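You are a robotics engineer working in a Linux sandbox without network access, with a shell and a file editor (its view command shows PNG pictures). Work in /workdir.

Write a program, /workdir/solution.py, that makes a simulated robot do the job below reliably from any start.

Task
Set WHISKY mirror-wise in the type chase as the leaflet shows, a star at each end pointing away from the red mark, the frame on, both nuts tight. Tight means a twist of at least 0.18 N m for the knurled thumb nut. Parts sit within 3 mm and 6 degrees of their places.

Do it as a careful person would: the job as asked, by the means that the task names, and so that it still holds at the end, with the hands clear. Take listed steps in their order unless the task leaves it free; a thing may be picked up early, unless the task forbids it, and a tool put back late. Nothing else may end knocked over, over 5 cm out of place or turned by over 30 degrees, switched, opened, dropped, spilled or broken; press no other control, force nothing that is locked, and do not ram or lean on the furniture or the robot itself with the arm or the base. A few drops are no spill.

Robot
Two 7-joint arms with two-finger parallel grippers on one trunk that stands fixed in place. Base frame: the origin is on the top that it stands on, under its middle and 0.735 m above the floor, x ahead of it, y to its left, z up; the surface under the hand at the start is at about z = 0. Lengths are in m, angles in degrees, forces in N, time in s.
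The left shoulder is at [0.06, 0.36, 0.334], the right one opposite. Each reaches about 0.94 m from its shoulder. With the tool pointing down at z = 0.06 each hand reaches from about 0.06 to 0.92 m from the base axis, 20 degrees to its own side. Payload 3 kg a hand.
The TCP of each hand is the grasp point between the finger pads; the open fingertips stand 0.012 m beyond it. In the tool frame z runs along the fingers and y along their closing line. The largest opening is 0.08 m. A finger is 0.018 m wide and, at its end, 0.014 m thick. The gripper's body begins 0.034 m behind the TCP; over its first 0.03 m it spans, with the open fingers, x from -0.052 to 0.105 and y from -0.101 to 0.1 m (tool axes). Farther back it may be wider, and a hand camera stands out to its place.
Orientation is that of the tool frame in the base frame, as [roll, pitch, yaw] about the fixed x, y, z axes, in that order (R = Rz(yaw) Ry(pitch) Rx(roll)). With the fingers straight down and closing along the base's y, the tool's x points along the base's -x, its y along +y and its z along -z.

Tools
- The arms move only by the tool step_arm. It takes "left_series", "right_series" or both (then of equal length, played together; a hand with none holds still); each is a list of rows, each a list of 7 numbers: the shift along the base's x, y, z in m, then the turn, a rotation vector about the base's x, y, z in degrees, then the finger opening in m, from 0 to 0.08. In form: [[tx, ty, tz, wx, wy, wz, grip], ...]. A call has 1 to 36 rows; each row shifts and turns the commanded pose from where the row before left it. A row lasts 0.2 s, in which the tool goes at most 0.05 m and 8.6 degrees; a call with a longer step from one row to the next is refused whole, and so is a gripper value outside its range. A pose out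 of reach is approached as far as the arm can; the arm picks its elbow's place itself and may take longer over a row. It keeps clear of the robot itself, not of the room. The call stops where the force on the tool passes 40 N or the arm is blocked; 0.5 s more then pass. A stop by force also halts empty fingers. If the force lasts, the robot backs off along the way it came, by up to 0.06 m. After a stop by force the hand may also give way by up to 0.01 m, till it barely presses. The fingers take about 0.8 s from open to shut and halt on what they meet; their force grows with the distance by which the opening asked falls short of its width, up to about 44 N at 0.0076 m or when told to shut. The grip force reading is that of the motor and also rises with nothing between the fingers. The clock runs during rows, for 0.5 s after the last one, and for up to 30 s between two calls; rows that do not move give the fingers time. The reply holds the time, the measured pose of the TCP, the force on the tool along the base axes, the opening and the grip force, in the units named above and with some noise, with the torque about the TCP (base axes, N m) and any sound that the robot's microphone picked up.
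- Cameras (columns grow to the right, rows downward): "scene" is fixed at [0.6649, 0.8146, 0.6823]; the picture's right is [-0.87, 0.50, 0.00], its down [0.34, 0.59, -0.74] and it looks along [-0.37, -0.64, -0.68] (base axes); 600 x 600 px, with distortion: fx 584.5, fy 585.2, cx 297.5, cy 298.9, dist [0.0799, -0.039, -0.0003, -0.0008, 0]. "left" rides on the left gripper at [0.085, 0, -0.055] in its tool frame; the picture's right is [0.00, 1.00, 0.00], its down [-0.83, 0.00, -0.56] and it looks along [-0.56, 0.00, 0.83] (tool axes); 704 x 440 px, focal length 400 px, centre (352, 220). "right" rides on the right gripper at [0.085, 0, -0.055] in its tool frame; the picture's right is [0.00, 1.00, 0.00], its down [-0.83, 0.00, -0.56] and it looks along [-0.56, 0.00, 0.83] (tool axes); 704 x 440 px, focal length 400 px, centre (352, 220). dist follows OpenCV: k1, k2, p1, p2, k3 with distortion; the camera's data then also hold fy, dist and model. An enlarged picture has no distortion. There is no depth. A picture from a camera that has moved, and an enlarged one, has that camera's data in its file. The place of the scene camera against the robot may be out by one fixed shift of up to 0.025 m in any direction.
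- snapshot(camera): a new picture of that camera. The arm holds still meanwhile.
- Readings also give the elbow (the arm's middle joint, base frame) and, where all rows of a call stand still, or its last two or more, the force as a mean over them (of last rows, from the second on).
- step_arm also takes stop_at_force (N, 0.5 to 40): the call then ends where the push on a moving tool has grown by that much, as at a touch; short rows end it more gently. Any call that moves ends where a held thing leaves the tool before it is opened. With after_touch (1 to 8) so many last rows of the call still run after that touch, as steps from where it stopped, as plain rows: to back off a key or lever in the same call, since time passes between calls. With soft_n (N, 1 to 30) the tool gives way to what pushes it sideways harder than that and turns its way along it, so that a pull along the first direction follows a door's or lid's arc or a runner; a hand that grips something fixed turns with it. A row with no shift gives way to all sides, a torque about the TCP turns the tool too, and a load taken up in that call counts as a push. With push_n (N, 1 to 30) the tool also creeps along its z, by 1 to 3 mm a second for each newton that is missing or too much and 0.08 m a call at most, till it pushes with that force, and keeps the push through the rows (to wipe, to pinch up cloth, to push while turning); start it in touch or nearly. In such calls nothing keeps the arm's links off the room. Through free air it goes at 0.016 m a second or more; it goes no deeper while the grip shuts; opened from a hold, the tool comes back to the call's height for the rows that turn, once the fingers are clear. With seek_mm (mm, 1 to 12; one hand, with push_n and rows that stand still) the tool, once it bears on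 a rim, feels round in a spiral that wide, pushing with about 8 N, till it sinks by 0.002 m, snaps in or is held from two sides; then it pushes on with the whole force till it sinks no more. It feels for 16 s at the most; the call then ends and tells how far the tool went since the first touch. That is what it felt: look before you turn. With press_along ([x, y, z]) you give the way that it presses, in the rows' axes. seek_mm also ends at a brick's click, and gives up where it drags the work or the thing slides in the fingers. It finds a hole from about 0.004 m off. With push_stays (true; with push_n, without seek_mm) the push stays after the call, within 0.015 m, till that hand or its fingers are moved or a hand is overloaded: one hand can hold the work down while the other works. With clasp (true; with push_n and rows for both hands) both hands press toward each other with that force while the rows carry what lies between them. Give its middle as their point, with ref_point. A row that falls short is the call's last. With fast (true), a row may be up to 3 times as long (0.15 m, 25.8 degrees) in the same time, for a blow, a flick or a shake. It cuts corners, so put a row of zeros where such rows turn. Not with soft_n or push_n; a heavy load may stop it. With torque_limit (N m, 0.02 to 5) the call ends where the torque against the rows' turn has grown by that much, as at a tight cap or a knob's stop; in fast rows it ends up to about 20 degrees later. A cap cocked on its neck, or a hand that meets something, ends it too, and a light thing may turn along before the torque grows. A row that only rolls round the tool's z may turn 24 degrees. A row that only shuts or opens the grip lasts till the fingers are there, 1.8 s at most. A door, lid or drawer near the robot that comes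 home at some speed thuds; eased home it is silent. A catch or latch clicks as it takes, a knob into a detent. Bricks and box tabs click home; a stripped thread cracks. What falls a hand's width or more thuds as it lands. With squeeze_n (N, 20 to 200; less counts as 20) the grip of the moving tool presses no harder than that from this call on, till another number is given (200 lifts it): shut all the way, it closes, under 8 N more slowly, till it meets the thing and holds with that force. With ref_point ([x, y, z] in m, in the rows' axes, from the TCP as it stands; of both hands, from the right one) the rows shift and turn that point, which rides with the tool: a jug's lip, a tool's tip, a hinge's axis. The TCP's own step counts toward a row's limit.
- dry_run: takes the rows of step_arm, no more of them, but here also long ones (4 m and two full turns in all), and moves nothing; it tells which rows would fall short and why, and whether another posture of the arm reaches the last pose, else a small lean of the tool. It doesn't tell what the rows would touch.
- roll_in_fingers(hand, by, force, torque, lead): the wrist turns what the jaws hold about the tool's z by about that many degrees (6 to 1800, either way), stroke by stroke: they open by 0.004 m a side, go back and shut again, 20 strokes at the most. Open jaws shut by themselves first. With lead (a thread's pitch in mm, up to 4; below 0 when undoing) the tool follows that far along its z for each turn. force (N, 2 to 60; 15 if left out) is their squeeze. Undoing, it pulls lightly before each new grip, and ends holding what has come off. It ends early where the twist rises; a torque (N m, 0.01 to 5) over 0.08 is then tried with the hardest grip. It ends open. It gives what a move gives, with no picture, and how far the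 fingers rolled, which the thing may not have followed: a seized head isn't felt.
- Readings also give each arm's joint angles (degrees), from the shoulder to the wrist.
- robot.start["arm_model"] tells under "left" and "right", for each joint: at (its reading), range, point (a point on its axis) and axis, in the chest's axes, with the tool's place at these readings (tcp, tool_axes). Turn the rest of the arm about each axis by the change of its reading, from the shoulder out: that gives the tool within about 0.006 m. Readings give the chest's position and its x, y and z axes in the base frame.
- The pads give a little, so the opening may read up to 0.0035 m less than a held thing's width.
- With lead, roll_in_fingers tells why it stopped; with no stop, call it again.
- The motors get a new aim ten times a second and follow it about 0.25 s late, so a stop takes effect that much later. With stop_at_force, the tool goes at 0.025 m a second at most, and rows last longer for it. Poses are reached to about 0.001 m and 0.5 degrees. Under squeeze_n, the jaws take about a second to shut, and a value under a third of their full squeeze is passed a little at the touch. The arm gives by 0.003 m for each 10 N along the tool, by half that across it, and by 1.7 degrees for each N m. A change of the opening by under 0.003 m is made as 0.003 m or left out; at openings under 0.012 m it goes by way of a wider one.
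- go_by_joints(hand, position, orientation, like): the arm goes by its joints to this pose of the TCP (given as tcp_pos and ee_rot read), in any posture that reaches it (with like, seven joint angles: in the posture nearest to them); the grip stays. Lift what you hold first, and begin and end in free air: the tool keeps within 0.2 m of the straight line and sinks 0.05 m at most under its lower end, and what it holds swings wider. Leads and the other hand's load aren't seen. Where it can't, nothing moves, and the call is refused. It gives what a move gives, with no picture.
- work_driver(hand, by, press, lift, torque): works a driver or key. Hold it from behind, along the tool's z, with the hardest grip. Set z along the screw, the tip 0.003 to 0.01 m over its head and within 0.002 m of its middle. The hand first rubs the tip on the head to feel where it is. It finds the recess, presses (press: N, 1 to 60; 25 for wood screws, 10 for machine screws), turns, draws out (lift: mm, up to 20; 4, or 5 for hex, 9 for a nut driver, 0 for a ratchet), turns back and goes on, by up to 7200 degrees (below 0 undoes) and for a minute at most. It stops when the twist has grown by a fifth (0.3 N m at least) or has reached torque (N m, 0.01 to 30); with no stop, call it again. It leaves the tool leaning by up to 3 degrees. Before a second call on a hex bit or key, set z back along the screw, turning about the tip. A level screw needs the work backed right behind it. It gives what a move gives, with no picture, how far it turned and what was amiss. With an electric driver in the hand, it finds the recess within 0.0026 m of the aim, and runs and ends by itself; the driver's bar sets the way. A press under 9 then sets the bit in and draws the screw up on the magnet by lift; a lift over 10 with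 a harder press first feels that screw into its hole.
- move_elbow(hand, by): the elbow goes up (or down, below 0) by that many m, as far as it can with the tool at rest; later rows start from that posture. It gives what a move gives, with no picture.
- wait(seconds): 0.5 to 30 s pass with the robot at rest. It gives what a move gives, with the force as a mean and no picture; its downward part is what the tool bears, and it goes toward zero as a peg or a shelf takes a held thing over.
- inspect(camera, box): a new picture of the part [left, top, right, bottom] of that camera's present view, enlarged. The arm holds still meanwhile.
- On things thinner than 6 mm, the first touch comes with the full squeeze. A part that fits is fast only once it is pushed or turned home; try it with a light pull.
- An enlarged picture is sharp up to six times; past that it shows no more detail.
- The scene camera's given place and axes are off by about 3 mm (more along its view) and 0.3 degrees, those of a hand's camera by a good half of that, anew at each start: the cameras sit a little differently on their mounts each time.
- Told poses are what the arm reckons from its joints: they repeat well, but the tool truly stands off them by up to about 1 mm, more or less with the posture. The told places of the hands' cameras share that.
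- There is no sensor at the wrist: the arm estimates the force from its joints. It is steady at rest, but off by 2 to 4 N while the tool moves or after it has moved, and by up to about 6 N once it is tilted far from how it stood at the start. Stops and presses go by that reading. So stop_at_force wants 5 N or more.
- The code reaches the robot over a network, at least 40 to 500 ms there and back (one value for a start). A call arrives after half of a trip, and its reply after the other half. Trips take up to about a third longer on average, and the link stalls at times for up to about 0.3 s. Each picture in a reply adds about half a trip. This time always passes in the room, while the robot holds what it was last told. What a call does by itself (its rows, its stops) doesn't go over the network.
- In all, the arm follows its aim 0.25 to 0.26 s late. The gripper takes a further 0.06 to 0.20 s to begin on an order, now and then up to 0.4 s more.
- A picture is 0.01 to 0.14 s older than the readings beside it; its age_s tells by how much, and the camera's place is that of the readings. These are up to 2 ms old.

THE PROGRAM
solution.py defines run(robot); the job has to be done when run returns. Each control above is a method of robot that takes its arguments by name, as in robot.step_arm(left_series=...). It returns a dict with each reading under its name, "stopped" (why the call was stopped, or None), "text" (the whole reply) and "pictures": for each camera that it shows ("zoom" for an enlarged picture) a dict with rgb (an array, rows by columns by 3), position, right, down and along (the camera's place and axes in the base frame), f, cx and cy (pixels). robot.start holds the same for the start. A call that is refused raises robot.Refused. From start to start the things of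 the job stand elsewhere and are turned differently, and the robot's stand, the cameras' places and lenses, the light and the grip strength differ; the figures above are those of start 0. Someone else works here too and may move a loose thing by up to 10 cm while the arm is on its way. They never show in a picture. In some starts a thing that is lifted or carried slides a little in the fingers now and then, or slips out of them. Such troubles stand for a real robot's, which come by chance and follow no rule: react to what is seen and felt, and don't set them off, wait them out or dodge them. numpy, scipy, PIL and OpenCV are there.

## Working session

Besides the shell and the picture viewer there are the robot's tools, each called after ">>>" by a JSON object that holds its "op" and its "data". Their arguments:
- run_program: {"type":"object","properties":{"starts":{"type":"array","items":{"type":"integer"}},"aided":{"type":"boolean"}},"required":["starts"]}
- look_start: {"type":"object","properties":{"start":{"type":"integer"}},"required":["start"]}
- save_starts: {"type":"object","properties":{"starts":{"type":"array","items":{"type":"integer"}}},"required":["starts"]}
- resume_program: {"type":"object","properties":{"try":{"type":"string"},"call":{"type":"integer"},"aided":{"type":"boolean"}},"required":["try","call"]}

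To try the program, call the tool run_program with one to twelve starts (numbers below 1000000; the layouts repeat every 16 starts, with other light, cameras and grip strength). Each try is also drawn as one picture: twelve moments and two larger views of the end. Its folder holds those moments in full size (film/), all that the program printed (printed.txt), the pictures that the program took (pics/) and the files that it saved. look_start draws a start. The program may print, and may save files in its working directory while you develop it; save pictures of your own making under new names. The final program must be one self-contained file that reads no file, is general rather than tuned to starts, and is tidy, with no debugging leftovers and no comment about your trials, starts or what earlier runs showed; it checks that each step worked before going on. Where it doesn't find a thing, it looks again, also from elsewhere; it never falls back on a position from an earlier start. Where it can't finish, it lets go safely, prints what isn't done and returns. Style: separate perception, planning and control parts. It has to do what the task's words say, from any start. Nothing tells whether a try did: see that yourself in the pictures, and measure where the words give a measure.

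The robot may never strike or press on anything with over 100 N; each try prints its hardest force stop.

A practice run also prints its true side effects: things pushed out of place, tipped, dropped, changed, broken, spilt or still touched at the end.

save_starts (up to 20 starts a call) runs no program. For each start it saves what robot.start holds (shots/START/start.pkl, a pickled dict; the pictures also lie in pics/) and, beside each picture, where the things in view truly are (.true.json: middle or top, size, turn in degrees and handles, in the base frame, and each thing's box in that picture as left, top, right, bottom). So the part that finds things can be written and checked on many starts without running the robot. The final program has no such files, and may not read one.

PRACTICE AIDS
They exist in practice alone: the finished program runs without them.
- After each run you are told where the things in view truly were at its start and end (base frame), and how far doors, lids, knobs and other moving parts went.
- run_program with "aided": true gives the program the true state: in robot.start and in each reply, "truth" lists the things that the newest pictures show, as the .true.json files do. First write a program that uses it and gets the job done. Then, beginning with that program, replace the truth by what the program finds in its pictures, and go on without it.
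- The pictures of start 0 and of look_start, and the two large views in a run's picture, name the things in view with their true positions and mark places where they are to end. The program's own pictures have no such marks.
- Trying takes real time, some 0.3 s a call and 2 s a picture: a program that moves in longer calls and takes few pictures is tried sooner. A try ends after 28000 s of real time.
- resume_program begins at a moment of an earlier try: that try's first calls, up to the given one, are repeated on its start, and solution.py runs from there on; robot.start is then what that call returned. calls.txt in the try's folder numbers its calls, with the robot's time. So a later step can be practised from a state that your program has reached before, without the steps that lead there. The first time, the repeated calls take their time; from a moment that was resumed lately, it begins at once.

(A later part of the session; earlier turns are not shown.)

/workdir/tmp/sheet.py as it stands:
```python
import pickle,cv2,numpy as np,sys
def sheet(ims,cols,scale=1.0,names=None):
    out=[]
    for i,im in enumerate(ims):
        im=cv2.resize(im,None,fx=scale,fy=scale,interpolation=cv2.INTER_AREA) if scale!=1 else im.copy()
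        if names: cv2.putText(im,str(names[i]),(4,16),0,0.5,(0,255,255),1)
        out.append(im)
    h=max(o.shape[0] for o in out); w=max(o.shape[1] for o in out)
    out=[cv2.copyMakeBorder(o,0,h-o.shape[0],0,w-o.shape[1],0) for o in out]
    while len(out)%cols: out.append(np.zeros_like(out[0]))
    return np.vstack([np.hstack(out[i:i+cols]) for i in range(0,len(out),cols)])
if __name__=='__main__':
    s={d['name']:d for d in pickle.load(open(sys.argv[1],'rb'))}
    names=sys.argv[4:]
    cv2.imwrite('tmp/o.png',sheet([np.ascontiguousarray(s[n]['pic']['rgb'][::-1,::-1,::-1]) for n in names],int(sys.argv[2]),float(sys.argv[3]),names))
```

```bash
cd /workdir; sed -n 400,790p src/b_perception.py
```

```text
    size = np.array(view.image.shape[1::-1])
    rays = (np.array([(0, 0), (1, 0), (0, 1), (1, 1)]) * size - view.centre) / view.focal
    rays = np.column_stack([rays, np.ones(4)]) @ view.pose[:3, :3].T
    eye = view.pose[:3, 3]
    fall = np.maximum(-rays[:, 2:], np.linalg.norm(rays[:, :2], axis=1, keepdims=True) / 1.6)
    reach = rays[:, :2] * (eye[2] - z) / fall
    low, high = reach.min(axis=0), reach.max(axis=0)
    return grid_on(pose_of(*(eye[:2] + (low + high) / 2), z), *((high - low) / 2 + 2 * step), step)


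def disc(radius, inner=-1.0):
    span = np.arange(-int(radius), int(radius) + 1)
    distance = np.hypot(*np.meshgrid(span, span))
    shape = ((distance <= radius) & (distance > inner)).astype(np.float32)
    return shape / shape.sum()


def mean_over(image, kernel):
    return cv2.filter2D(image, -1, kernel, borderType=cv2.BORDER_REPLICATE)


def find_types(view, base=0.0):
    """The upright types in a view."""
    grid = ground_of(view, base + GLYPH_TOP - 0.7, 1.0)
    colours, valid = view.rectify(grid)
    level = np.log(colours[..., :2].mean(axis=2) + 8)
    detail = np.abs(level - cv2.GaussianBlur(level, (0, 0), 2.0))
    busy = mean_over(np.minimum(detail, 0.3), disc(8)) * valid
    found = [read_glyph(view, *grid[spot][:2], base) for spot in peaks_of(busy, 5, 0.05)]
    fits = [(part, fit_edges([view], part, (1.5, 1.5, 0, 0, 0, 5), blur=0.35))
            for part in distinct(found) if part.score > 0.72]
    return [Part(part.kind, fit.pose, part.score + fit.support[:2].mean())
            for part, fit in fits if fit.support[:2].min() > 0.38]


def tints(colours):
    """How much bluer and how much redder than the wooden top each colour is."""
    red, green, blue = np.moveaxis(np.log(colours + 4), -1, 0)
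    return blue - red, red - green


def find_nuts(view, base=0.0):
    """The nuts in a view: even grey discs with a dark bore and an edge all round."""
    grid = ground_of(view, base + NUT_HEIGHT, 1.0)
    colours, valid = view.rectify(grid)
    level = np.log(colours.mean(axis=2) + 8)
    ring = disc(10.5, 5.0)
    face = mean_over(level, ring)
    rough = np.sqrt(np.maximum(mean_over(level ** 2, ring) - face ** 2, 0))
    bore = face - mean_over(level, disc(2.0))
    grey = (mean_over(tints(colours)[0], ring) > -0.55) & (bore > 0.6) & (rough < 0.25)
    score = bore / (rough + 0.08) * grey * (mean_over(valid.astype(np.float32), disc(12)) > 0.97)
    found = []
    for spot in peaks_of(score.astype(np.float32), 8, 2.0, 8):
        guess = Part("nut", pose_of(*grid[spot][:2], base))
        fit = fit_edges([view], guess, (1.5, 1.5, 0, 0, 0, 0), blur=0.6)
        found.append(Part("nut", fit.pose, float(fit.support[:2].min())))
    return distinct([part for part in found if part.score > 0.5])


def is_upside_down(views, part):
    """Whether what was taken for an upright nut shows its collar."""
    return part.kind == "nut" and fit_edges(
        views, Part("collar", part.pose), (1, 1, 0, 0, 0, 0), blur=0.5).support[:2].mean() > 0.28


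def distinct(parts, gap=12.0):
    """Of the parts found at one place, the best."""
    kept = []
    for part in sorted(parts, key=lambda part: -part.score):
        if all(apart(part.pose, other.pose) > gap for other in kept):
            kept.append(part)
    return kept


def top_view(views, z, step, boxes=()):
    """The views joined on a level grid; each cell comes from the steepest view of it."""
    corners = np.vstack([ground_of(view, z, 50).reshape(-1, 3) for view in views])
    low, high = corners.min(axis=0), corners.max(axis=0)
    grid = grid_on(pose_of(*(low + high) / 2), *((high - low) / 2)[:2], step)
    joined, nearest = np.zeros(grid.shape, np.float32), np.full(grid.shape[:2], np.inf)
    for view in views:
        colours, valid = view.rectify(grid, boxes)
        slant = np.linalg.norm(grid[..., :2] - view.pose[:2, 3], axis=-1) / view.pose[2, 3]
        better = valid & (slant < nearest)
        joined[better], nearest[better] = colours[better], slant[better]
    return grid, joined, np.isfinite(nearest)


def find_shape(grid, likeness, valid, inside, outside, turns):
    """Where outlines lie best: likeness is to be high in the one set and low in the other."""
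    step = np.linalg.norm(grid[0, 1] - grid[0, 0])
    half = int(np.linalg.norm(np.vstack(inside + outside), axis=1).max() / step) + 1
    signed = ((likeness - 0.5) * valid).astype(np.float32)
    best, pose = -np.inf, None
    for yaw in turns:
        high, low = (sum(filled(outline, yaw, half, step) for outline in outlines)
                     for outlines in (inside, outside))
        score = cv2.filter2D(signed, -1, high / high.sum() - low / low.sum(),
                             borderType=cv2.BORDER_CONSTANT)
        spot = np.unravel_index(score.argmax(), score.shape)
        if score[spot] > best:
            best, pose = float(score[spot]), pose_of(*grid[spot][:2], yaw=yaw)
    return pose, best


def material_maps(views, z, step=3.0, boxes=()):
    """A level grid, where it is seen, and how grey, how red and how light each cell is."""
    grid, colours, valid = top_view(views, z, step, boxes)
    cool, red = tints(colours)
    light = np.log(colours.mean(axis=2) + 4)
    warm = valid & (cool <= np.median(cool[valid]))
    cool, red, light = (image - np.median(image[warm]) for image in (cool, red, light))
    return grid, valid, np.clip((cool - 0.2) / 0.3, 0, 1), np.clip((red - 0.12) / 0.18, 0, 1), light


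def find_chase(views):
    """The chase: a grey bar with a tab on one side and the red mark on the other."""
    grid, valid, grey, _, _ = material_maps(views, CHASE[2])
    length, width = CHASE[:2]
    inside = [oblong(length - 6, 6, y=side * (width / 2 - 4)) for side in (-1, 1)]
    outside = [oblong(length, 8, y=side * (width / 2 + 8)) for side in (-1, 1)]
    outside += 3 * [oblong(8, width, x=side * (length / 2 + 8)) for side in (-1, 1)]
    inside += 3 * [oblong(8, width - 6, x=side * (length / 2 - 6)) for side in (-1, 1)]
    pose, score = find_shape(grid, grey, valid, inside, outside, range(0, 180, 3))
    fit = fit_edges(views, Part("chase", pose), (6, 6, 0, 0, 0, 2.5), blur=0.6)
    poses = [fit.pose, fit.pose @ pose_of(yaw=180)]
    marks = [redness(views, transform(pose, [(0, -24.5, CHASE[2])])) for pose in poses]
    if score < 0.45 or abs(marks[0] - marks[1]) < 0.3:
        return None
    return Part("chase", poses[int(np.argmax(marks))], score)


def confirm(views, part, spread, boxes=(), least=0.36):
    """A part at its corrected pose if it is about where it is thought to be, or None."""
    fit = fit_edges(views, part, spread, boxes, blur=0.6)
    return replace(part, pose=fit.pose) if fit.support[:2].mean() > least else None


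def find_in_place(views, part, boxes):
    """A part at its corrected pose if it sits about at its place in the chase, or None."""
    if part.kind == "nut":
        return confirm(views, Part("nut", raised(part.pose, 3)), (1, 1, 4, 1, 1, 0), boxes, 0.6)
    if part.kind == "frame":
        return confirm(views, part, (3, 2, 0, 0, 0, 1), boxes, 0.6)
    for view in views:
        glyph = read_glyph(view, *part.pose[:3, 3], reach=6)
        if (glyph.kind == part.kind and glyph.score > 0.72
                and min(turn_between(pose, part.pose) for pose in twins_of(glyph)) < 10):
            return confirm(views, part, (6, 2, 0, 0, 0, 3), boxes, 0.3)
    return None


def redness(views, points):
    """The mean redness at some points, over the views that show them."""
    seen = [tints(view.sample(view.project(points)[0][None]))[1][0][view.shows(points)]
            for view in views]
    seen = np.concatenate(seen)
    return float(seen.mean()) if len(seen) else 0.0


def find_frame(views, leaflet):
    """The frame: an orange bar with a long window, on its rest or on the top.

    Its score tells how well it fits as lying flat.
    """
    length, width = FRAME[:2]
    inside = [oblong(length - 4, 7, y=side * 16.5) for side in (-1, 1)]
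    inside += [oblong(36, width - 4, x=side * 111) for side in (-1, 1)]
    outside = [oblong(length, 8, y=side * (width / 2 + 9)) for side in (-1, 1)]
    outside += 3 * [oblong(8, width, x=side * (length / 2 + 9)) for side in (-1, 1)]
    found = []
    for base in (REST[2], 0.0):
        grid, valid, _, red, _ = material_maps(views, base + FRAME[2], boxes=boxes_of(leaflet))
        pose, score = find_shape(grid, red, valid, inside, outside, range(0, 180, 3))
        if score > 0.4:
            guess = Part("frame", raised(pose, base))
            fit = fit_edges(views, guess, (8, 8, 0, 0, 0, 2.5), blur=0.6)
            found.append(Part("frame", fit.pose, fit.support[:2].mean()))
    return max(found, key=lambda part: part.score, default=None)


def find_leaflet(views):
    """The leaflet, by the line along which its white sheet stands on the wood."""
    grid, valid, grey, _, light = material_maps(views, 0.0, 4.0)
    paper = grey * np.clip((light + 0.6) / 0.3, 0, 1)
    inside = [oblong(LEAFLET_WIDTH - 10, 10, y=8)]
    outside = [oblong(LEAFLET_WIDTH, 12, y=-3)]
    outside += 3 * [oblong(24, 10, x=side * (LEAFLET_WIDTH / 2 + 22), y=9) for side in (-1, 1)]
    pose, score = find_shape(grid, paper, valid, inside, outside, range(0, 360, 3))
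    if score < 0.5:
        return None
    fit = fit_edges(views, Part("leaflet", pose), (12, 2, 0, 0, 0, 1.5), blur=1.0)
    return Part("leaflet", fit.pose, score)


# ---- Finding things that have fallen, and may lie in any way

class Outlines:
    """The edges in a view that the known parts do not explain."""
    DIRECTIONS = 12

    def __init__(self, view, known):
        self.view = view
        level = 16 * np.sqrt(view.image + 8)
        slopes = np.stack([cv2.Sobel(level, cv2.CV_32F, *order) for order in ((1, 0), (0, 1))])
        channel = np.linalg.norm(slopes, axis=0).argmax(axis=2)[None, ..., None]
        dx, dy = np.take_along_axis(slopes, channel, axis=3)[..., 0]
        least = max(16.0, 3 * np.median(np.hypot(dx, dy)))
        edges = cv2.Canny(np.int16(dx), np.int16(dy), least, 1.8 * least, L2gradient=True)
        for part in known:
            if part.kind == "chase":    # things may lie on it, so only its own lines are wiped
                for pixel in view.project(transform(part.pose, edges_of("chase")[:, :3]))[0]:
                    cv2.circle(edges, np.clip(pixel, -9, 9999).astype(int), 4, 0, -1)
            else:
                for box in boxes_of(part):
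                    pixels = np.clip(view.project(corners_of(box, 2.0))[0], -9999, 9999)
                    cv2.fillConvexPoly(edges, cv2.convexHull(pixels.astype(np.int32)), 0)
        self.edges, self.angle = edges > 0, np.arctan2(dx, -dy)
        self.distances = np.array([cv2.distanceTransform(
            np.uint8(~self.edges | (np.abs(np.cos(self.angle - angle)) < 0.95)), cv2.DIST_L2, 3)
            for angle in np.arange(self.DIRECTIONS) * np.pi / self.DIRECTIONS], np.float16)

    def clutter(self, grid):
        """At points of a level grid: how much edge lies round them in the rarer direction."""
        spread = 14 * self.view.focal / self.view.pose[2, 3] / 4
        waves = self.edges[..., None] * np.dstack([np.ones_like(self.angle), np.cos(2 * self.angle),
                                                   np.sin(2 * self.angle)])
        waves = cv2.resize(waves, None, fx=0.25, fy=0.25, interpolation=cv2.INTER_AREA)
        waves = cv2.GaussianBlur(waves, (0, 0), spread)
        amount = waves[..., 0] - np.linalg.norm(waves[..., 1:], axis=2)
        pixels = (self.view.project(grid)[0] / 4).astype(np.float32)
        return cv2.remap(amount, pixels, None, cv2.INTER_LINEAR)

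    def match(self, rows, poses, blur):
        """For each pose of a wire model: how much of it lies on edges, and how much is in view."""
        local = (inverse(self.view.pose) @ poses).astype(np.float32)
        points, way, facing = (local[:, :3, :3] @ np.float32(rows[:, i:i + 3].T) for i in (0, 3, 6))
        points += local[:, :3, 3:]
        depth = points[:, 2]
        rays = points / depth[:, None]
        tangent = way[:, :2] - rays[:, :2] * way[:, 2:]
        weight = np.clip(-4 * np.sum(facing * rays, axis=1), 0, 1) * np.linalg.norm(tangent, axis=1)
        angle = np.arctan2(tangent[:, 1], tangent[:, 0])
        direction = np.rint(angle / np.pi * self.DIRECTIONS).astype(int)
        column, row = (np.clip(np.rint(rays[:, i] * self.view.focal + self.view.centre[i]), 0,
                               self.edges.shape[1 - i] - 1).astype(int) for i in (0, 1))
        miss = self.distances[direction % self.DIRECTIONS, row, column] * depth / self.view.focal
        return np.sum(weight / (1 + (miss / blur) ** 2), axis=1), weight.sum(axis=1)


def middle_of(kind):
    return np.array([0, 0, {"frame": FRAME[2], "nut": NUT_HEIGHT}.get(kind, GLYPH_TOP) / 2])


def jolted(poses, kind, shift, turn, random):
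    """Poses moved by chance; each turns about the part's middle."""
    result, middle = poses.copy(), middle_of(kind)
    size = random.random((len(poses), 1)) + 0.15
    turns = Rotation.from_rotvec(random.normal(size=(len(poses), 3)) * size * turn, degrees=True)
    result[:, :3, :3] = poses[:, :3, :3] @ turns.as_matrix()
    result[:, :3, 3] += (poses - result)[:, :3, :3] @ middle
    result[:, :3, 3] += random.normal(size=(len(poses), 3)) * size * shift
    return result


def search_pose(outlines, kind, poses):
    """From many guesses, climb to the pose that lays most of a part's outline on edges."""
    random, rows = np.random.default_rng(0), edges_all_round(kind)
    turn = np.array([4.0, 0.7, 0.7]) if kind == "frame" else 4.0

    def rate(poses, blur):
        hit, seen = np.sum([one.match(rows, poses, blur) for one in outlines], axis=0)
        lowest = (poses[:, 2, :3] @ rows[:, :3].T).min(axis=1) + poses[:, 2, 3]
        return hit - (0.4 + 0.1 * np.maximum(-2 - lowest, 0)) * seen

    for count, blur in zip((160, 120, 90, 60, 40, 25, 12, 6, 3),
                           (3, 2.5, 2, 1.6, 1.3, 1, 0.8, 0.7, 0.7)):
        poses = poses[np.argsort(-rate(poses, blur))[:count]]
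        for _ in range(2):
            broods = np.repeat(poses, 600 // count + 6, 0)
            broods = jolted(broods, kind, 0.6 * blur, turn * blur, random).reshape(count, -1, 4, 4)
            broods = np.concatenate([poses[:, None], broods], axis=1)
            scores = rate(broods.reshape(-1, 4, 4), blur).reshape(count, -1)
            poses = broods[range(count), scores.argmax(axis=1)]
    return poses[rate(poses, blur).argmax()]


def guesses_at(kind, spot, count=4000):
    """Poses by chance round a spot. Half of a small part's poses lie square on some side."""
    random = np.random.default_rng(0)
    if kind == "frame":
        turns = Rotation.from_euler("xyz", random.normal(
            (0, 0, yaw_of(spot)), (20, 8, 2), (count, 3)), degrees=True).as_matrix()
    else:
        sides = 90 * random.integers(4, size=(count, 2))
        angles = np.column_stack([sides, 360 * random.random(count)])
        turns = Rotation.from_euler("zxz", angles, degrees=True).as_matrix()
        turns[::2] = Rotation.random(count // 2, random_state=0).as_matrix()
    middles = np.column_stack([random.normal(spot[:2, 3], 5, (count, 2)),
                               random.uniform(5, 60, count)])
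    poses = np.tile(np.eye(4), (count, 1, 1))
    poses[:, :3, :3], poses[:, :3, 3] = turns, middles - turns @ middle_of(kind)
    return poses


def fit_fallen(outlines, kind, spot, known):
    """The way for a part to lie at a spot that best explains the three nearest views."""
    near = sorted(outlines, key=lambda one: (not one.view.shows(spot[:3, 3], border=30),
                                             apart(one.view.pose, spot)))[:3]
    part = Part(kind, search_pose(near, kind, guesses_at(kind, spot)))
    views = [one.view for one in near]
    fit = fit_edges(views, part, (1.5, 1.5, 1.5, 2, 2, 2), all_boxes(known), blur=0.6)
    return Part(kind, fit.pose, fit.support[:3].mean(), fallen=True)


def find_fallen_frame(views, known, flat):
    """The frame as it leans or lies on something, if that fits better than lying flat."""
    part = fit_fallen([Outlines(view, known) for view in views], "frame", flat.pose, known)
    differs = tilt_of(part.pose) > 3 or abs(part.pose[2, 3] - flat.pose[2, 3]) > 4
    return part if differs and part.score > flat.score + 0.1 else flat


def find_fallen(views, known, wanted, least):
    """Types and nuts, counted by their kinds, at places where the views show something unknown."""
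    outlines = [Outlines(view, known) for view in views]
    chase = next(part.pose for part in known if part.kind == "chase")
    grid = grid_on(at_height(chase, 18), 500, 400, 3.0)
    seen = np.array([view.shows(grid, border=30) for view in views])
    clutter = np.sum([one.clutter(grid) for one in outlines] * seen, axis=0)
    clutter = np.float32(clutter / (seen.sum(axis=0) + 0.3))
    candidates, found = [], []
    for peak, kind in product(peaks_of(clutter, 5, 0.01, len(wanted) + 7), wanted):
        candidates.append(fit_fallen(outlines, kind, pose_of(*grid[peak]), known))
        candidates[-1].score += 4 * min(clutter[peak], 0.05)
    for part in sorted(candidates, key=lambda part: -part.score):
        lacking = wanted[part.kind] > sum(other.kind == part.kind for other in found)
        middle, *others = (one.pose @ pose_of(*middle_of(one.kind)) for one in (part, *found))
        if lacking and part.score > least and all(apart(middle, other) > 15 for other in others):
            found.append(part)
    return found


# ---- Measuring from close by

def measure_chase(view, chase, hidden, with_members):
    """The exact pose of the chase, or None if it is not about where it is thought to be.

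    Few of its own edges tell where it lies lengthwise, so the fewer of them are found, the less
    it is shifted that way.
    """
    if not with_members:
        chase, hidden = Part("chase", chase.pose), hidden + all_boxes(members_of(chase))
    for lengthwise in (4, 1.5, 0):
        fit = fit_edges([view], chase, (lengthwise, 4, 1.5, 0, 0, 1.5), hidden)
        shift = abs((inverse(chase.pose) @ fit.pose)[0, 3])
        if with_members or shift < 10 * fit.support[0] - 1.5:
            break
    return fit.pose if fit.support[1] > 0.3 else None


def measure_upright(view, part):
    """The exact pose of an upright part, or None if it is not about where it is thought to be."""
    guess = part
    if part.kind in GLYPHS:
        guess = read_glyph(view, *part.pose[:2, 3], reach=12)
        guess.pose = min(twins_of(guess), key=lambda pose: turn_between(pose, part.pose))
        if guess.kind != part.kind or guess.score < 0.6 or turn_between(guess.pose, part.pose) > 15:
            return None
    spread = {"nut": (12, 12, 0, 0, 0, 0), "frame": (9, 9, 0, 0, 0, 2)}
    fit = fit_edges([view], guess, spread.get(part.kind, (2, 2, 0, 0, 0, 6)))
    return fit.pose if min(fit.support[:2]) > 0.25 and max(fit.support[:2]) > 0.4 else None


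def measure_fallen(view, part, boxes):
    """The same for a fallen part. One view does not tell its height, so that is kept."""
    fit = fit_edges([view], part, (4, 4, 4, 2, 2, 2), boxes, blur=0.5)
    if fit.support[:3].mean() < 0.3:
        return None
    was, now = (transform(pose, middle_of(part.kind)) for pose in (part.pose, fit.pose))
    sight = now - view.pose[:3, 3]
    return pose_of(*now - was + sight * (was - now)[2] / sight[2]) @ part.pose
```

```bash
cd /workdir; cat src/c_planning.py
```

```text
# ======================================================================================
# Planning
# ======================================================================================

CAMERA_DOWN = 34.0       # the pitch at which a hand's camera looks straight down
CAMERA = pose_of(85, 0, -55, pitch=-CAMERA_DOWN) @ pose_of(yaw=90)    # in the tool's axes
HOVER = 100.0            # height of the TCP for close looks and for travel
FRAME_GRIP_X = 22.0      # the frame is held off its middle, to keep one end of its window in view
STROKE = 80.0            # a nut is turned by this much at a time, so the fingers miss the stars
NUT_GRIP = 15.8          # height of the TCP over the underside of a nut
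FINGER_WIDTH, FINGER_TIP = 18.0, 12.0
MOST_GRASPS = 24         # so many grasps on one part are put to the robot

# How far a hand may tip. That brings its forearm low, and the right one lies across the top.
STEEPEST = {"left": 75, "right": 48}

# A way to hold a part: the tool's pose in the part's axes before the fingers shut and after,
# their opening before and after, and how awkward it is.
Grip = namedtuple("Grip", "aim hold opening width cost")

# A grip by one hand on a part at a pose, and whether the part can then go straight to its place.
Grasp = namedtuple("Grasp", "side pose grip direct")

# A way to leave a load on the top: how poor it is, and the tool's pitch and height.
Release = namedtuple("Release", "cost pitch height")


def tool_pose(position, heading, pitch=0.0):
    """The tool pointing down; heading is the way its camera looks, and pitch lifts the camera."""
    return pose_of(*position, yaw=heading) @ pose_of(pitch=180 + pitch)


def heading_of(tool):
    return np.degrees(np.arctan2(-tool[0, 1], tool[1, 1]))


def pitch_of(tool):
    return np.degrees(np.arctan2(tool[2, 0], -tool[2, 2]))


def camera_over(x, y, z, heading, pitch=CAMERA_DOWN):
    """The tool's pose that puts its camera at a place."""
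    return tool_pose((x, y, z), heading, pitch) @ pose_of(*-CAMERA[:3, 3])


class Kinematics:
    """One arm's joints, from the robot's own model. It plans with the elbow upright."""

    def __init__(self, model, chest, tool):
        self.home, self.limits = np.array(model["at"], float), np.array(model["range"], float)
        self.points = transform(chest, 1000 * np.array(model["point"]))
        self.axes = np.array(model["axis"]) @ chest[:3, :3].T
        self.axes /= np.linalg.norm(self.axes, axis=1, keepdims=True)
        self.tool, self.shoulder = tool, self.points[1]
        self.roll_sense = -np.sign(self.axes[6] @ tool[:3, 2])
        self.limits[3, 0] = max(self.limits[3, 0], 32.0)    # short of the stretched arm

    def forward(self, joints):
        """The tool's pose, and a point and the direction of each joint's axis."""
        turns = Rotation.from_rotvec(self.axes * (joints - self.home)[:, None], degrees=True)
        motion, points, axes = np.eye(4), [], []
        for point, axis, turn in zip(self.points, self.axes, turns.as_matrix()):
            points.append(motion[:3, :3] @ point + motion[:3, 3])
            axes.append(motion[:3, :3] @ axis)
            link = np.eye(4)
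            link[:3, :3], link[:3, 3] = turn, point - turn @ point
            motion = motion @ link
        return motion @ self.tool, np.array(points), np.array(axes)

    def polar(self, tool):
        """Bearing and distance of a pose from the shoulder, seen from above."""
        x, y = tool[:2, 3] - self.shoulder[:2]
        return np.degrees(np.arctan2(y, x)), np.hypot(x, y)

    def posture(self, goal):
        """Joint angles for a pose, or None."""
        swing = wrap(self.polar(goal)[0] - self.polar(self.tool)[0])
        joints = self.home.copy()
        joints[0] += np.sign(self.axes[0, 2]) * swing
        joints[6] += self.roll_sense * wrap(heading_of(goal) - heading_of(self.tool) - swing)
        for _ in range(25):
            tool, points, axes = self.forward(joints)
            miss = np.r_[difference(tool, goal), -joints[2]]
            if np.abs(miss).max() < 0.2:
                middle = self.limits[6].mean()
                joints[6] = middle + wrap(joints[6] - middle)
                return joints
            levers = np.radians(np.cross(axes, tool[:3, 3] - points))
            slopes = np.vstack([levers.T, axes.T, np.eye(7)[2]])
            change = np.linalg.solve(slopes.T @ slopes + 1e-3 * np.eye(7), slopes.T @ miss)
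            joints += change * min(1.0, 25 / np.abs(change).max())
        return None

    def roll_room(self, goal):
        """How far the wrist's last joint stays from its stops at a pose."""
        joints, (low, high) = self.posture(goal), self.limits[6]
        return -1.0 if joints is None else min(joints[6] - low, high - joints[6])

    def room(self, goal):
        """How far the joints stay from their limits at a pose; below 0 it is out of reach."""
        joints = self.posture(goal)
        if joints is None:
            return -1.0
        room = np.minimum(joints - self.limits[:, 0], self.limits[:, 1] - joints)
        room[3] *= 5     # the elbow may fold nearly all the way
        room[6] -= 8     # the wrist must not come near its stop
        return float(room.min())


def surface_points(box, spacing):
    spans = [np.linspace(low, high, int(np.ceil((high - low) / spacing)) + 1)
             for low, high in zip(box.low, box.high)]
    points = np.stack(np.meshgrid(*spans), axis=-1).reshape(-1, 3)
    return transform(box.pose, points[np.any((points == box.low) | (points == box.high), axis=1)])


@lru_cache(maxsize=None)
def hand_points(opening):
    """Points on the fingers, the gripper, its camera and the wrist, in the tool's axes."""
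    tool = np.eye(4)
    body = [block(tool, 44, 202, -34, -103), block(tool, 30, 34, -45, -82, x=-37),
            block(tool, 90, 32, -49, -85, x=67), block(tool, 100, 100, -108, -250)]
    return np.vstack([surface_points(box, 5) for box in finger_boxes(tool, opening)]
                     + [surface_points(box, 15) for box in body])


def gap_between(points, boxes):
    """The least distance from some points to some boxes."""
    middle = points.mean(axis=0)
    radius, gap = np.linalg.norm(points - middle, axis=1).max(), 100.0

    def distances(box, points):
        local = transform(inverse(box.pose), points)
        return np.linalg.norm(np.maximum(np.maximum(box.low - local, local - box.high), 0), axis=-1)

    for box in boxes:
        if distances(box, middle) < radius + gap:
            gap = min(gap, distances(box, points).min())
    return gap


class Scene:
    """What is known of the things on the top."""

    def __init__(self, shoulders):
        self.chase = self.leaflet = self.rest = None
        self.loose = []      # parts that are yet to be fitted
        self.tried = []      # places where a fallen part has been put down before
        self.standing = [shoulder[:2] for shoulder in shoulders]    # places known to be on the top
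        self.pillars = [(np.zeros(2), 70.0, 0.0)]    # the robot's own body: axis, radius, lower end
        for shoulder in shoulders:
            self.pillars += [(shoulder[:2], 100.0, 0.0), (shoulder[:2], 135.0, 235.0)]

    def parts(self, but=()):
        parts = [self.chase, self.leaflet, self.rest, *self.loose]
        parts += members_of(self.chase) if self.chase else []
        return [part for part in parts if part and part not in but]

    def boxes(self, but=()):
        return all_boxes(self.parts(but))

    def strangers(self, parts):
        """Those of some parts that stand where nothing was known to be."""
        return [part for part in parts if gap_between(part.pose[None, :3, 3], self.boxes()) > 8]

    def clearance(self, tool, opening, but=(), held=None):
        """How near the hand, with what it holds, comes to the top and to the things on it."""
        points = transform(tool, hand_points(round(opening)))
        if held:
            load = boxes_of(Part(held.kind, tool @ held.pose))
            points = np.vstack([points, *(surface_points(box, 8) for box in load)])
        return min(points[:, 2].min() + 5, gap_between(points, self.boxes(but)))

    def body_gap(self, tool):
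        """How near the hand comes to the robot's own body."""
        x, y, z = transform(tool, hand_points(80)).T
        return min(np.maximum(np.hypot(x - axis[0], y - axis[1]) - radius, low - z).min()
                   for axis, radius, low in self.pillars)


def slot_of(index):
    """The pose of a type in the chase's axes, with the line packed against the right end."""
    taken = sum(TYPE_WIDTH[kind] for kind in LINE[:index])
    x = POCKET[0] / 2 - taken - TYPE_WIDTH[LINE[index]] / 2
    return pose_of(x, 0, POCKET_FLOOR)


def plan_members():
    """All that goes into the chase, in the leaflet's order."""
    return [*(Part(kind, slot_of(index)) for index, kind in enumerate(LINE)),
            Part("frame", pose_of(0.3, 0, FRAME_SEAT)),
            *(Part("nut", pose_of(side * STUD_X, 0, NUT_SEAT)) for side in (1, -1))]


def swing_between(arm, start, goal, roll, lead):
    """Poses on an arc round the shoulder, with the wrist turning the way that its stop allows.

    With a lead of 1 the wrist turns first, with -1 last, and with 0 all the way along.
    """
    (bearing, radius), (end_bearing, end_radius) = arm.polar(start), arm.polar(goal)
    swing = wrap(end_bearing - bearing)
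    expected = swing + arm.roll_sense * (arm.posture(goal)[6] - roll)
    turn = expected + wrap(heading_of(goal) - heading_of(start) - expected)
    first = np.array([bearing, radius, start[2, 3], heading_of(start), pitch_of(start)])
    change = np.array([swing, end_radius - radius, goal[2, 3] - start[2, 3], turn,
                       pitch_of(goal) - pitch_of(start)])
    poses = []
    for share in np.linspace(0, 1, 13)[1:-1]:
        shares = share + lead * min(share, 1 - share) * np.array([-1, -1, -1, 1, 1])
        bearing, radius, z, heading, pitch = first + shares * change
        spot = transform(pose_of(*arm.shoulder[:2], z, yaw=bearing), (radius, 0, 0))
        poses.append(tool_pose(spot, heading, pitch))
    return [start, *poses, goal]


def backed_out(scene, tool, distance):
    """A pose that is near the robot's body, moved out toward the chase."""
    if scene.chase is None or scene.body_gap(tool) > 40:
        return tool
    way = (scene.chase.pose - tool)[:2, 3]
    return pose_of(*distance * way / np.linalg.norm(way)) @ tool


def plan_routes(arm, scene, start, roll, goal, opening, held=None):
    """Ways from one pose to another that miss the things on the top; each is a list of legs.

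    In the last ones a tipped hand is first set upright.
    """
    allowed = min(12.0, *(scene.clearance(end, opening, held=held) - 1 for end in (start, goal)))
    cramped = min(scene.body_gap(start), scene.body_gap(goal)) <= 40
    starts = [start] + [tool_pose(start[:3, 3], heading_of(start))] * int(abs(pitch_of(start)) > 10)
    for begin, distance, lead in product(starts, (0, 70, 140) if cramped else (0,), (0, 1, -1)):
        for height in (HOVER - 5, 160, 240, 330):
            first, last = (at_height(end, max(end[2, 3], height)) for end in (begin, goal))
            ends = [backed_out(scene, end, distance) for end in (first, last)]
            if arm.posture(ends[1]) is None:
                continue
            arc = [first, *swing_between(arm, *ends, roll, lead), last]
            if all(arm.room(pose) > -0.5 for pose in arc[3:-2:2]) and all(
                    scene.clearance(pose, opening, held=held) >= allowed for pose in arc):
                yield [[start, first], arc, [last, goal]]
                break


@lru_cache(maxsize=None)
def grips_for(kind):
    """The ways to hold an upright part.

    As the fingers shut, they turn a type that is taken askew, and draw in a frame that is taken
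    from one side.
    """
    if kind == "frame":
        tools = [pose_of(yaw=yaw) @ tool_pose((-FRAME_GRIP_X, 0, 14), 0) for yaw in (0, 180)]
        return [Grip(pose_of(y=y) @ tool, tool, FRAME[1] + 16 + 2 * abs(y), FRAME[1], abs(y))
                for tool, y in product(tools, (0, 10, -10))]
    grips = []
    for pitch, play in product((0, 15, -15, 30, -30, 45, -45), (18, 8)):
        cost = abs(pitch) + 18 - play
        if kind == "nut":
            width, z = 2 * NUT_RADIUS, NUT_GRIP + abs(pitch) / 15
            tools = [tool_pose((0, 0, z), heading, pitch) for heading in (0, 180)]
            grips += [Grip(tool, tool, width + play, width, cost) for tool in tools]
            continue
        for heading, skew in product((0, 180, 90, 270), (0, 22, -22)):
            sizes = (BODY_DEPTH, TYPE_WIDTH[kind])
            width, length = sizes[::-1] if heading % 180 else sizes
            # The fingers must not stand out on the side where the type's neighbour will be.
            reach = FINGER_WIDTH / 2 + FINGER_TIP * np.sin(np.radians(abs(pitch))) + 2.5
            x = min(0.0, length / 2 - reach) if abs(pitch) < 20 and not heading % 180 else 0.0
            tool = tool_pose((x, 0, 32), heading, pitch)
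            span = width * np.cos(np.radians(skew)) + length * np.sin(np.radians(abs(skew)))
            grips.append(Grip(pose_of(yaw=skew) @ tool, tool, span + play, width,
                              cost + 2 * abs(skew) + 5 * bool(heading % 180)))
    return grips


def handles_of(part):
    """Where a part can be pinched as it lies.

    Each handle is a pose in the part's axes that closes along y, the width there, and how far
    over it the TCP may be.
    """
    if part.kind == "frame":
        rail = (FRAME[1] - WINDOW[1]) / 2
        places = product((0, 30, -30, 65, -65), (0, (FRAME[1] - rail) / 2, (rail - FRAME[1]) / 2))
        return [(pose_of(x, y, FRAME[2] / 2), rail if y else FRAME[1], 11.5) for x, y in places
                if y or abs(part.pose[2, 1]) < 0.2]
    if part.kind == "nut":
        uphill = np.degrees(np.arctan2(part.pose[2, 1], part.pose[2, 0]))
        turns = range(0, 180, 10) if abs(part.pose[2, 2]) > 0.95 else (0,)
        return [(pose_of(z=NUT_HEIGHT / 2, roll=90), NUT_HEIGHT, 20)] + [
            (pose_of(z=NUT_HEIGHT - 4, yaw=uphill + turn), 2 * NUT_RADIUS, 12) for turn in turns]
    width, handles = TYPE_WIDTH[part.kind], []
    for z, depth in ((31, BODY_DEPTH), (22, BODY_DEPTH), (6, FOOT_DEPTH), (0, FOOT_DEPTH)):
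        handles += [(pose_of(z=z), depth, 8 + width / 2),
                    (pose_of(z=z, yaw=90), width, 8 + depth / 2)]
    aside = np.cross(part.pose[2, :3], UP)    # level and across the type
    return handles + [(pose_of(*shift * aside[:2], GLYPH_TOP / 2, roll=90), GLYPH_TOP, 12)
                      for shift in (0, 6, -6)]


@lru_cache(maxsize=None)
def hand_depth(pitch, roll=0, opening=50):
    """How far a tipped hand reaches below its TCP."""
    tool = tool_pose((0, 0, 0), 0, pitch) @ pose_of(roll=roll)
    return -transform(tool, hand_points(opening))[:, 2].min()


def makeshift_grips(part):
    """Ways to hold a part only to move it. It squares itself to the fingers as they shut."""
    tips, plays = list(product((0, -12, -25, 25, 46), [0])), (16, 7)
    if part.kind == "frame":
        tips, plays = list(product([0], (0, 5, -5, 10, -10))), (6,)
    own = boxes_of(Part(part.kind, np.eye(4))) if part.kind in GLYPHS else []
    grips = []
    for (handle, width, most), turn, (pitch, roll) in product(handles_of(part), (0, 180), tips):
        place = part.pose @ handle @ pose_of(yaw=turn)
        tool = tool_pose(place[:3, 3], heading_of(place), pitch) @ pose_of(roll=roll)
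        squaring = np.cross(place[:3, 1], tool[:3, 1])
        slope = np.linalg.norm(squaring)
        least = max(0, hand_depth(pitch, roll, round(width + 8)) + 1 - place[2, 3])
        if slope > 0.72 or least > most:
            continue
        squared = stepped(place, np.r_[0, 0, 0, np.degrees(squaring)]) @ inverse(place) @ part.pose
        for rise in np.linspace(least, most, 2 + int((most - least) / 6)):
            aim, hold = (inverse(pose) @ raised(tool, rise) for pose in (part.pose, squared))
            if gap_between(transform(hold, hand_points(round(width + 2))), own) > 0.2:
                off_middle = np.linalg.norm(hold[:3, 3] - middle_of(part.kind))
                cost = 16 + abs(pitch) / 3 + abs(roll) + 60 * slope + 2 * rise + off_middle / 2
                grips += [Grip(aim, hold, width + play + 0.5 * width * slope, width, cost - play)
                          for play in plays]
    return grips


def reach_at(arm, tool):
    """The joints' room at a pose and at the hovering height over it."""
    room = arm.room(tool)
    return min(room, arm.room(at_height(tool, HOVER))) if room > 0 else room


def spares_leaflet(scene, tool):
    """Whether the forearm, which comes low when the hand tips, stays well before the leaflet."""
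    wrist = transform(inverse(scene.leaflet.pose) @ tool, (0, 0, -210))
    return abs(pitch_of(tool)) < 32 or wrist[1] < -200


def room_to_fit(arm, kind, goal, grip):
    """The joints' room while a part that is held in some way is fitted at a pose."""
    if abs(grip[1, 1]) < 0.9 or abs(pitch_of(grip)) > (1 if kind == "nut" else 20):
        return -1.0
    turns = (-STROKE / 2, STROKE / 2) if kind == "nut" else (0,)
    return min(reach_at(arm, goal @ pose_of(yaw=turn) @ grip) for turn in turns)


def plan_nut_grip(arms, pose):
    """The hand that best turns a nut on its stud, and its tool's pose."""
    grips = [tool_pose((0, 0, NUT_GRIP), heading) for heading in (0, 180)]
    side, grip = max(product(arms, grips),
                     key=lambda way: min(40, room_to_fit(arms[way[0]], "nut", pose, way[1])))
    return side, pose @ grip


def finger_overhang(kind, grip):
    """How far the fingers stand out from a type on the side where its neighbour will be."""
    reach = FINGER_WIDTH / 2 + FINGER_TIP * abs(grip[0, 2])
    return grip[0, 3] + reach - TYPE_WIDTH[kind] / 2


def is_well_held(kind, grip):
    """Whether a part can be fitted as it sits in the fingers."""
    if kind in GLYPHS:
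        return abs(pitch_of(grip)) < 25 and finger_overhang(kind, grip) < 1 and 26 < grip[2, 3] < 43
    if kind == "nut":
        return abs(pitch_of(grip)) < 12 and abs(grip[0, 3]) < 6 and 10 < grip[2, 3] < 22
    return abs(pitch_of(grip)) < 15 and grip[2, 3] > 11


def plan_release(held, steepest):
    """How to leave a load on the top: upright if may be, or else on its side."""
    pitches = np.r_[np.arange(-39, steepest + 1, 3), round(pitch_of(inverse(held.pose)))]
    pitches = np.clip(pitches, -min(50, steepest), steepest)
    up = np.column_stack([np.sin(np.radians(pitches)), 0 * pitches, -np.cos(np.radians(pitches))])
    under = -(up @ np.vstack([corners_of(box) for box in boxes_of(held)]).T).min(axis=1)
    drop = np.maximum(0, np.array([hand_depth(pitch) for pitch in pitches]) + 1.5 - under)
    tilt = np.degrees(np.arccos(np.clip(up @ held.pose[:3, 2], -1, 1)))
    rights_itself = tilt < (50 if held.kind == "nut" else 17)
    per_degree = {"nut": 1 / 3, "frame": 3}.get(held.kind, 1)
    costs = np.where(rights_itself, per_degree * tilt, 80 + 40 * (abs(tilt - 90) > 12))
    costs = costs + np.abs(pitches) / 10 + 2 * drop + 100 * (drop > 15)
    return Release(*min(zip(costs, pitches, under + drop)))


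def plan_grasps(arms, scene, part, place, easy=False):
    """The ways to take a part, or only the easy ones, best first.

    The best ones bring it straight to its place or, if it has fallen, let it be stood up.
    """
    ways = [] if part.fallen else [(grip, twins_of(part), place) for grip in grips_for(part.kind)]
    if part.fallen or part.kind == "frame" and not easy:
        ways += [(grip, [part.pose], None) for grip in makeshift_grips(part)]
    least_room, least_body_gap = (12, 10) if easy else (4, -60)
    ranked = []
    for (grip, poses, goal), side in product(ways, arms):
        cost, end_room = grip.cost, -1.0
        if part.fallen:
            cost += 3 * plan_release(Part(part.kind, inverse(grip.hold)), STEEPEST[side]).cost
        if easy and cost > (100 if part.fallen else 1):
            continue
        if goal is not None:
            end_room = room_to_fit(arms[side], part.kind, scene.chase.pose @ goal, grip.hold)
        for pose in poses:
            tool = pose @ grip.aim
            room = reach_at(arms[side], tool)
            if room < least_room or part.fallen and not spares_leaflet(scene, tool):
                continue
            gap = min(scene.clearance(at_height(tool, z), grip.opening, but=[part])
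                      for z in np.linspace(tool[2, 3], HOVER, 3))
            body_gap = min(scene.body_gap(tool), scene.body_gap(at_height(tool, HOVER)))
            if gap < 1.5 or body_gap < least_body_gap:
                continue
            worth = min(room, 30) / 2 + 3 * min(gap, 12) - cost
            worth += (30 if part.fallen else 8) * (side == "left")
            worth += min(body_gap, 20) + (4 * body_gap - 100) * (body_gap < 0)
            worth += (end_room > 15) * (100 + min(end_room, 30) / 2)
            ranked.append((worth, Grasp(side, pose, grip, end_room > 15)))
    return [grasp for _, grasp in sorted(ranked, key=lambda pair: -pair[0])[:MOST_GRASPS]]


def plan_pick(arms, scene, kind, place):
    """Parts to take, each with a grasp, best first.

    Any fallen part comes first, then the parts of a kind, and at last their neighbours, which
    may be in the way.
    """
    def ways(part, place=None):
        return list(product([part], plan_grasps(arms, scene, part, place)))

    yield from chain(*(ways(part) for part in scene.loose if part.fallen))
    parts = [part for part in scene.loose if part.kind == kind]
    parts.sort(key=lambda part: -part.score)
    parts = sorted(parts[:2 if kind in ("star", "nut") else 1],
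                   key=lambda part: apart(part.pose, scene.chase.pose @ place))
    plans = [ways(part, place) for part in parts if not part.fallen]
    yield from chain(*sorted(filter(None, plans), key=lambda plan: not plan[0][1].direct))
    for part in parts:
        for other in sorted(scene.loose, key=lambda other: apart(other.pose, part.pose)):
            if (other not in parts and other.kind in (*GLYPHS, "nut")
                    and apart(other.pose, part.pose) < 120):
                yield from ways(other)


def plan_looks(arm, chase):
    """Three poses over one spot of the chase, with the wrist turned differently."""
    bearing, turns = arm.polar(chase)[0], (-70, 0, 70)
    spot = max((transform(chase, (x, 0, HOVER)) for x in (0, 40, 80)),
               key=lambda spot: min(30, arm.room(tool_pose(spot, bearing))))
    looks = [[tool_pose(spot, yaw_of(chase) + across + turn) for turn in turns]
             for across in (90, -90)]
    return max(looks, key=lambda tools: min(map(arm.roll_room, tools)))


def free_spots(arms, scene):
    """Places on the top that are well clear of everything, the handiest first."""
    middle = pose_of(*np.mean([arm.shoulder for arm in arms.values()], axis=0))
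    ranked = []
    for x, y in product(range(-320, 321, 40), range(-280, 1, 40)):
        spot = scene.chase.pose @ pose_of(x, y)
        gap = gap_between(spot[None, :3, 3], scene.boxes())
        if gap >= 30 and on_top(scene, spot):
            tried = any(apart(spot, other) < 60 for other in scene.tried)
            way = apart(spot, scene.chase.pose) + apart(spot, middle) / 2
            ranked.append(((tried, gap < 50, way), spot))
    return [spot for _, spot in sorted(ranked, key=lambda pair: pair[0])]


def plan_set_downs(arms, scene, side, held, place):
    """Poses of the tool that leave a load on the top; at first those that suit the next step."""
    def tools(steepest):
        _, pitch, height = plan_release(held, steepest)
        offset = transform(tool_pose((0, 0, 0), 0, pitch) @ held.pose, middle_of(held.kind))
        for spot, turn in product(free_spots(arms, scene), (0, 180, 45, 225, -45, 135, 90, 270)):
            over = pose_of(*spot[:2, 3], yaw=arms[side].polar(spot)[0] + turn)
            tool = over @ tool_pose((*-offset[:2], height), 0, pitch)
            if (spares_leaflet(scene, tool) and reach_at(arms[side], tool) >= 20
                    and scene.body_gap(at_height(tool, HOVER)) >= 20
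                    and scene.clearance(raised(tool, 5), 50, held=held) >= 7):
                yield tool

    def suits(tool):
        part = Part(held.kind, tool @ held.pose, fallen=True)
        if tilt_of(part.pose) > 60:
            return bool(plan_grasps(arms, scene, part, None, easy=True))
        grasps = plan_grasps(arms, scene, standing(held, tool), place, easy=True)
        return any(grasp.direct or place is None for grasp in grasps[:1])

    yield from islice(filter(suits, islice(tools(STEEPEST[side]), 150)), 8)
    yield from islice(tools(STEEPEST[side]), 0, 60, 3)
    yield from islice(tools(15), 0, 60, 3)


def standing(held, tool):
    """An upright load as it stands on the top when it is let go."""
    pose = tool @ held.pose
    return Part(held.kind, pose_of(*pose[:2, 3], yaw=yaw_of(pose)))


def on_top(scene, spot):
    """Whether a spot lies among the places where things were seen to stand."""
    corners = cv2.convexHull(np.array(scene.standing, np.float32))
    return cv2.pointPolygonTest(corners, tuple(map(float, spot[:2, 3])), True) > 0
```

```bash
cd /workdir; ls runs/046_start82; cat runs/046_start82/printed.txt; sed -n 300,375p runs/046_start82/calls.txt | cut -c1-260; cat tmp/m.py; cat tmp/lg.py
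```

```text
calls.txt
film
film.png
pics
printed.txt
solution.py
Setback: the nut met something over the chase.
Setback: the nut met something over the chase.
Setback: the nut met something over the chase.
Setback: the nut met something over the chase.
Setback: the nut met something over the chase.
Done: the line is set, the frame is on and both nuts are tight.
300 533.5 s step_arm
301 533.7 s snapshot
302 535.6 s step_arm
303 537.2 s step_arm
304 538.8 s step_arm
305 540.3 s step_arm
306 541.9 s step_arm
307 543.5 s step_arm
308 545.1 s step_arm
309 546.7 s step_arm
310 550.9 s step_arm
311 553.0 s step_arm
312 554.0 s step_arm
313 555.8 s step_arm
314 555.9 s snapshot
315 582.8 s dry_run
316 585.1 s step_arm
317 585.2 s snapshot
318 587.1 s step_arm
319 590.2 s step_arm
320 591.8 s step_arm
321 593.4 s step_arm
322 594.6 s step_arm
323 596.8 s step_arm
324 596.9 s dry_run
325 598.9 s step_arm
326 599.0 s snapshot
327 601.2 s step_arm
328 602.6 s step_arm
329 602.7 s snapshot
330 603.8 s dry_run
331 607.2 s step_arm
332 611.2 s step_arm
333 612.5 s step_arm
334 613.4 s step_arm
335 615.5 s step_arm
336 616.4 s step_arm
337 616.5 s dry_run
338 619.9 s step_arm
339 621.2 s move_elbow
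340 621.3 s snapshot
341 621.5 s dry_run
342 623.6 s step_arm
343 623.7 s inspect
344 623.9 s inspect
345 624.0 s inspect
346 624.1 s inspect
347 626.8 s dry_run
348 629.0 s step_arm
349 629.0 s inspect
350 629.1 s inspect
351 629.3 s inspect
352 629.4 s inspect
353 631.7 s dry_run
354 633.9 s step_arm
355 634.0 s inspect
356 634.1 s inspect
357 634.2 s inspect
358 634.4 s inspect
359 662.2 s dry_run
360 666.2 s step_arm
361 666.3 s snapshot
362 668.1 s step_arm
363 671.2 s step_arm
364 672.6 s step_arm
365 674.8 s step_arm
366 674.9 s dry_run
367 677.7 s step_arm
368 677.8 s snapshot
369 680.0 s step_arm
370 681.4 s step_arm
371 681.5 s snapshot
372 682.6 s dry_run
373 686.0 s step_arm
374 690.1 s step_arm
375 691.5 s step_arm
import sys,glob,cv2,json,numpy as np
sys.path.insert(0,'/workdir/tmp')
from sheet import sheet
r=glob.glob(f'/workdir/runs/{sys.argv[1]}*')[0]; ims=[]
for n in sys.argv[4:]:
    f=glob.glob(f'{r}/pics/{int(n):03d}_*.png')[0]; ims.append(np.ascontiguousarray(cv2.imread(f)[::-1,::-1])); print(n,json.load(open(f[:-3]+'json'))['position'])
cv2.imwrite('/workdir/tmp/o.png',sheet(ims,int(sys.argv[2]),float(sys.argv[3]),sys.argv[4:]))
import sys,pickle,glob; sys.path.insert(0,'/workdir/tmp')
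import sol
from sol import *
from sheet import sheet
np.set_printoptions(precision=2,suppress=True,linewidth=200)
def load(run):
    f=sorted(glob.glob(f'/workdir/runs/{run}*/log.pkl'))[0]; return pickle.load(open(f,'rb'))
def rgb(v): return cv2.imdecode(np.frombuffer(v['pic']['png'],np.uint8),1)
def view(L,i,mount=None):
    v=L['views'][i]; p=dict(v['pic'],rgb=rgb(v)); o=View(p,v['mount'] if mount is None else mount,[Box(*b) for b in v['hidden']]); o.rgb=p['rgb']; o.id=i; return o
def six(d): return np.r_[d[:3,3],Rotation.from_matrix(d[:3,:3]).as_euler('xyz',degrees=True)]
def part_of(f,key='pose'):
    p=Part(f['kind'],f[key])
    if f.get('members'): p.members=[Part(*m) for m in f['members']]
    return p
def refit(L,k,**kw):
    f=L['fits'][k]; V=[view(L,i) for i in f['views']]
    return V,fit_edges(V,part_of(f),kw.pop('spread',f['spread']),[Box(*b) for b in f['boxes']],**{**f['kw'],**kw})
def overlay(v,fit,scale=1):
    im=cv2.resize(np.ascontiguousarray(v.rgb[...,::-1]),None,fx=scale,fy=scale,interpolation=cv2.INTER_CUBIC)
    for vv,local,t,n,w in fit.matches:
        if vv is not v: continue
        for u,ww in zip(v.project(transform(fit.pose,local))[0],w):
            cv2.circle(im,tuple(np.rint(((u+.5)*scale-.5)*16).astype(int)),20,(0,255,0) if ww>0.4 else (0,0,255),-1,cv2.LINE_AA,4)
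    return np.ascontiguousarray(im[::-1,::-1])
def tname(t):
    n=t['name']
    if 'star' in n and 'type' in n: return 'star'
    if 'letter' in n: return n.split()[2].upper()
    for k in('rest','chase','frame','nut','leaflet'):
        if k in n: return k
def tpose(t):
    k=tname(t); p=pose_of(t['centre'][0]*1e3,t['centre'][1]*1e3,t['foot_top_z'][0]*1e3,yaw=t['yaw'])
    return p@pose_of(y={'chase':-11,'leaflet':-96.5}.get(k,0))
if __name__=='__main__':
    L=load(sys.argv[1]); ims=[]; names=[]
    for a in sys.argv[4:]:
        if a[0]=='v': ims.append(np.ascontiguousarray(rgb(L['views'][int(a[1:])])[::-1,::-1,::-1]))
        else:
            V,f=refit(L,int(a)); ims.append(overlay(V[0],f)); print(a,six(inverse(L['fits'][int(a)]['pose'])@f.pose),f.support)
        names.append(a)
    cv2.imwrite('/workdir/tmp/o.png',sheet(ims,int(sys.argv[2]),float(sys.argv[3]),names))
```

```bash
cd /workdir; ls runs/046_start82/pics | grep png | awk -F_ '$1>=290 && $1<=400' | tr '\n' ' '; python3 tmp/m.py 046_start82 2 1.0 318 320 332 344 358 371
```

```text
290_right.png 301_right.png 304_right.png 310_left.png 318_left.png 320_left.png 332_left.png 344_left.png 358_left.png 362_left.png 371_left.png 374_left.png 386_left.png 389_zoom.png 390_zoom.png 391_zoom.png 392_zoom.png 395_zoom.png 396_zoom.png 397_zoom.png 398_zoom.png 318 [0.4646, 0.3092, 0.1538]
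320 [0.4644, 0.3071, 0.1226]
332 [0.4669, 0.3059, 0.1259]
344 [0.4664, 0.3017, 0.1342]
358 [0.4635, 0.3, 0.1657]
371 [0.3688, 0.212, 0.1546]
```

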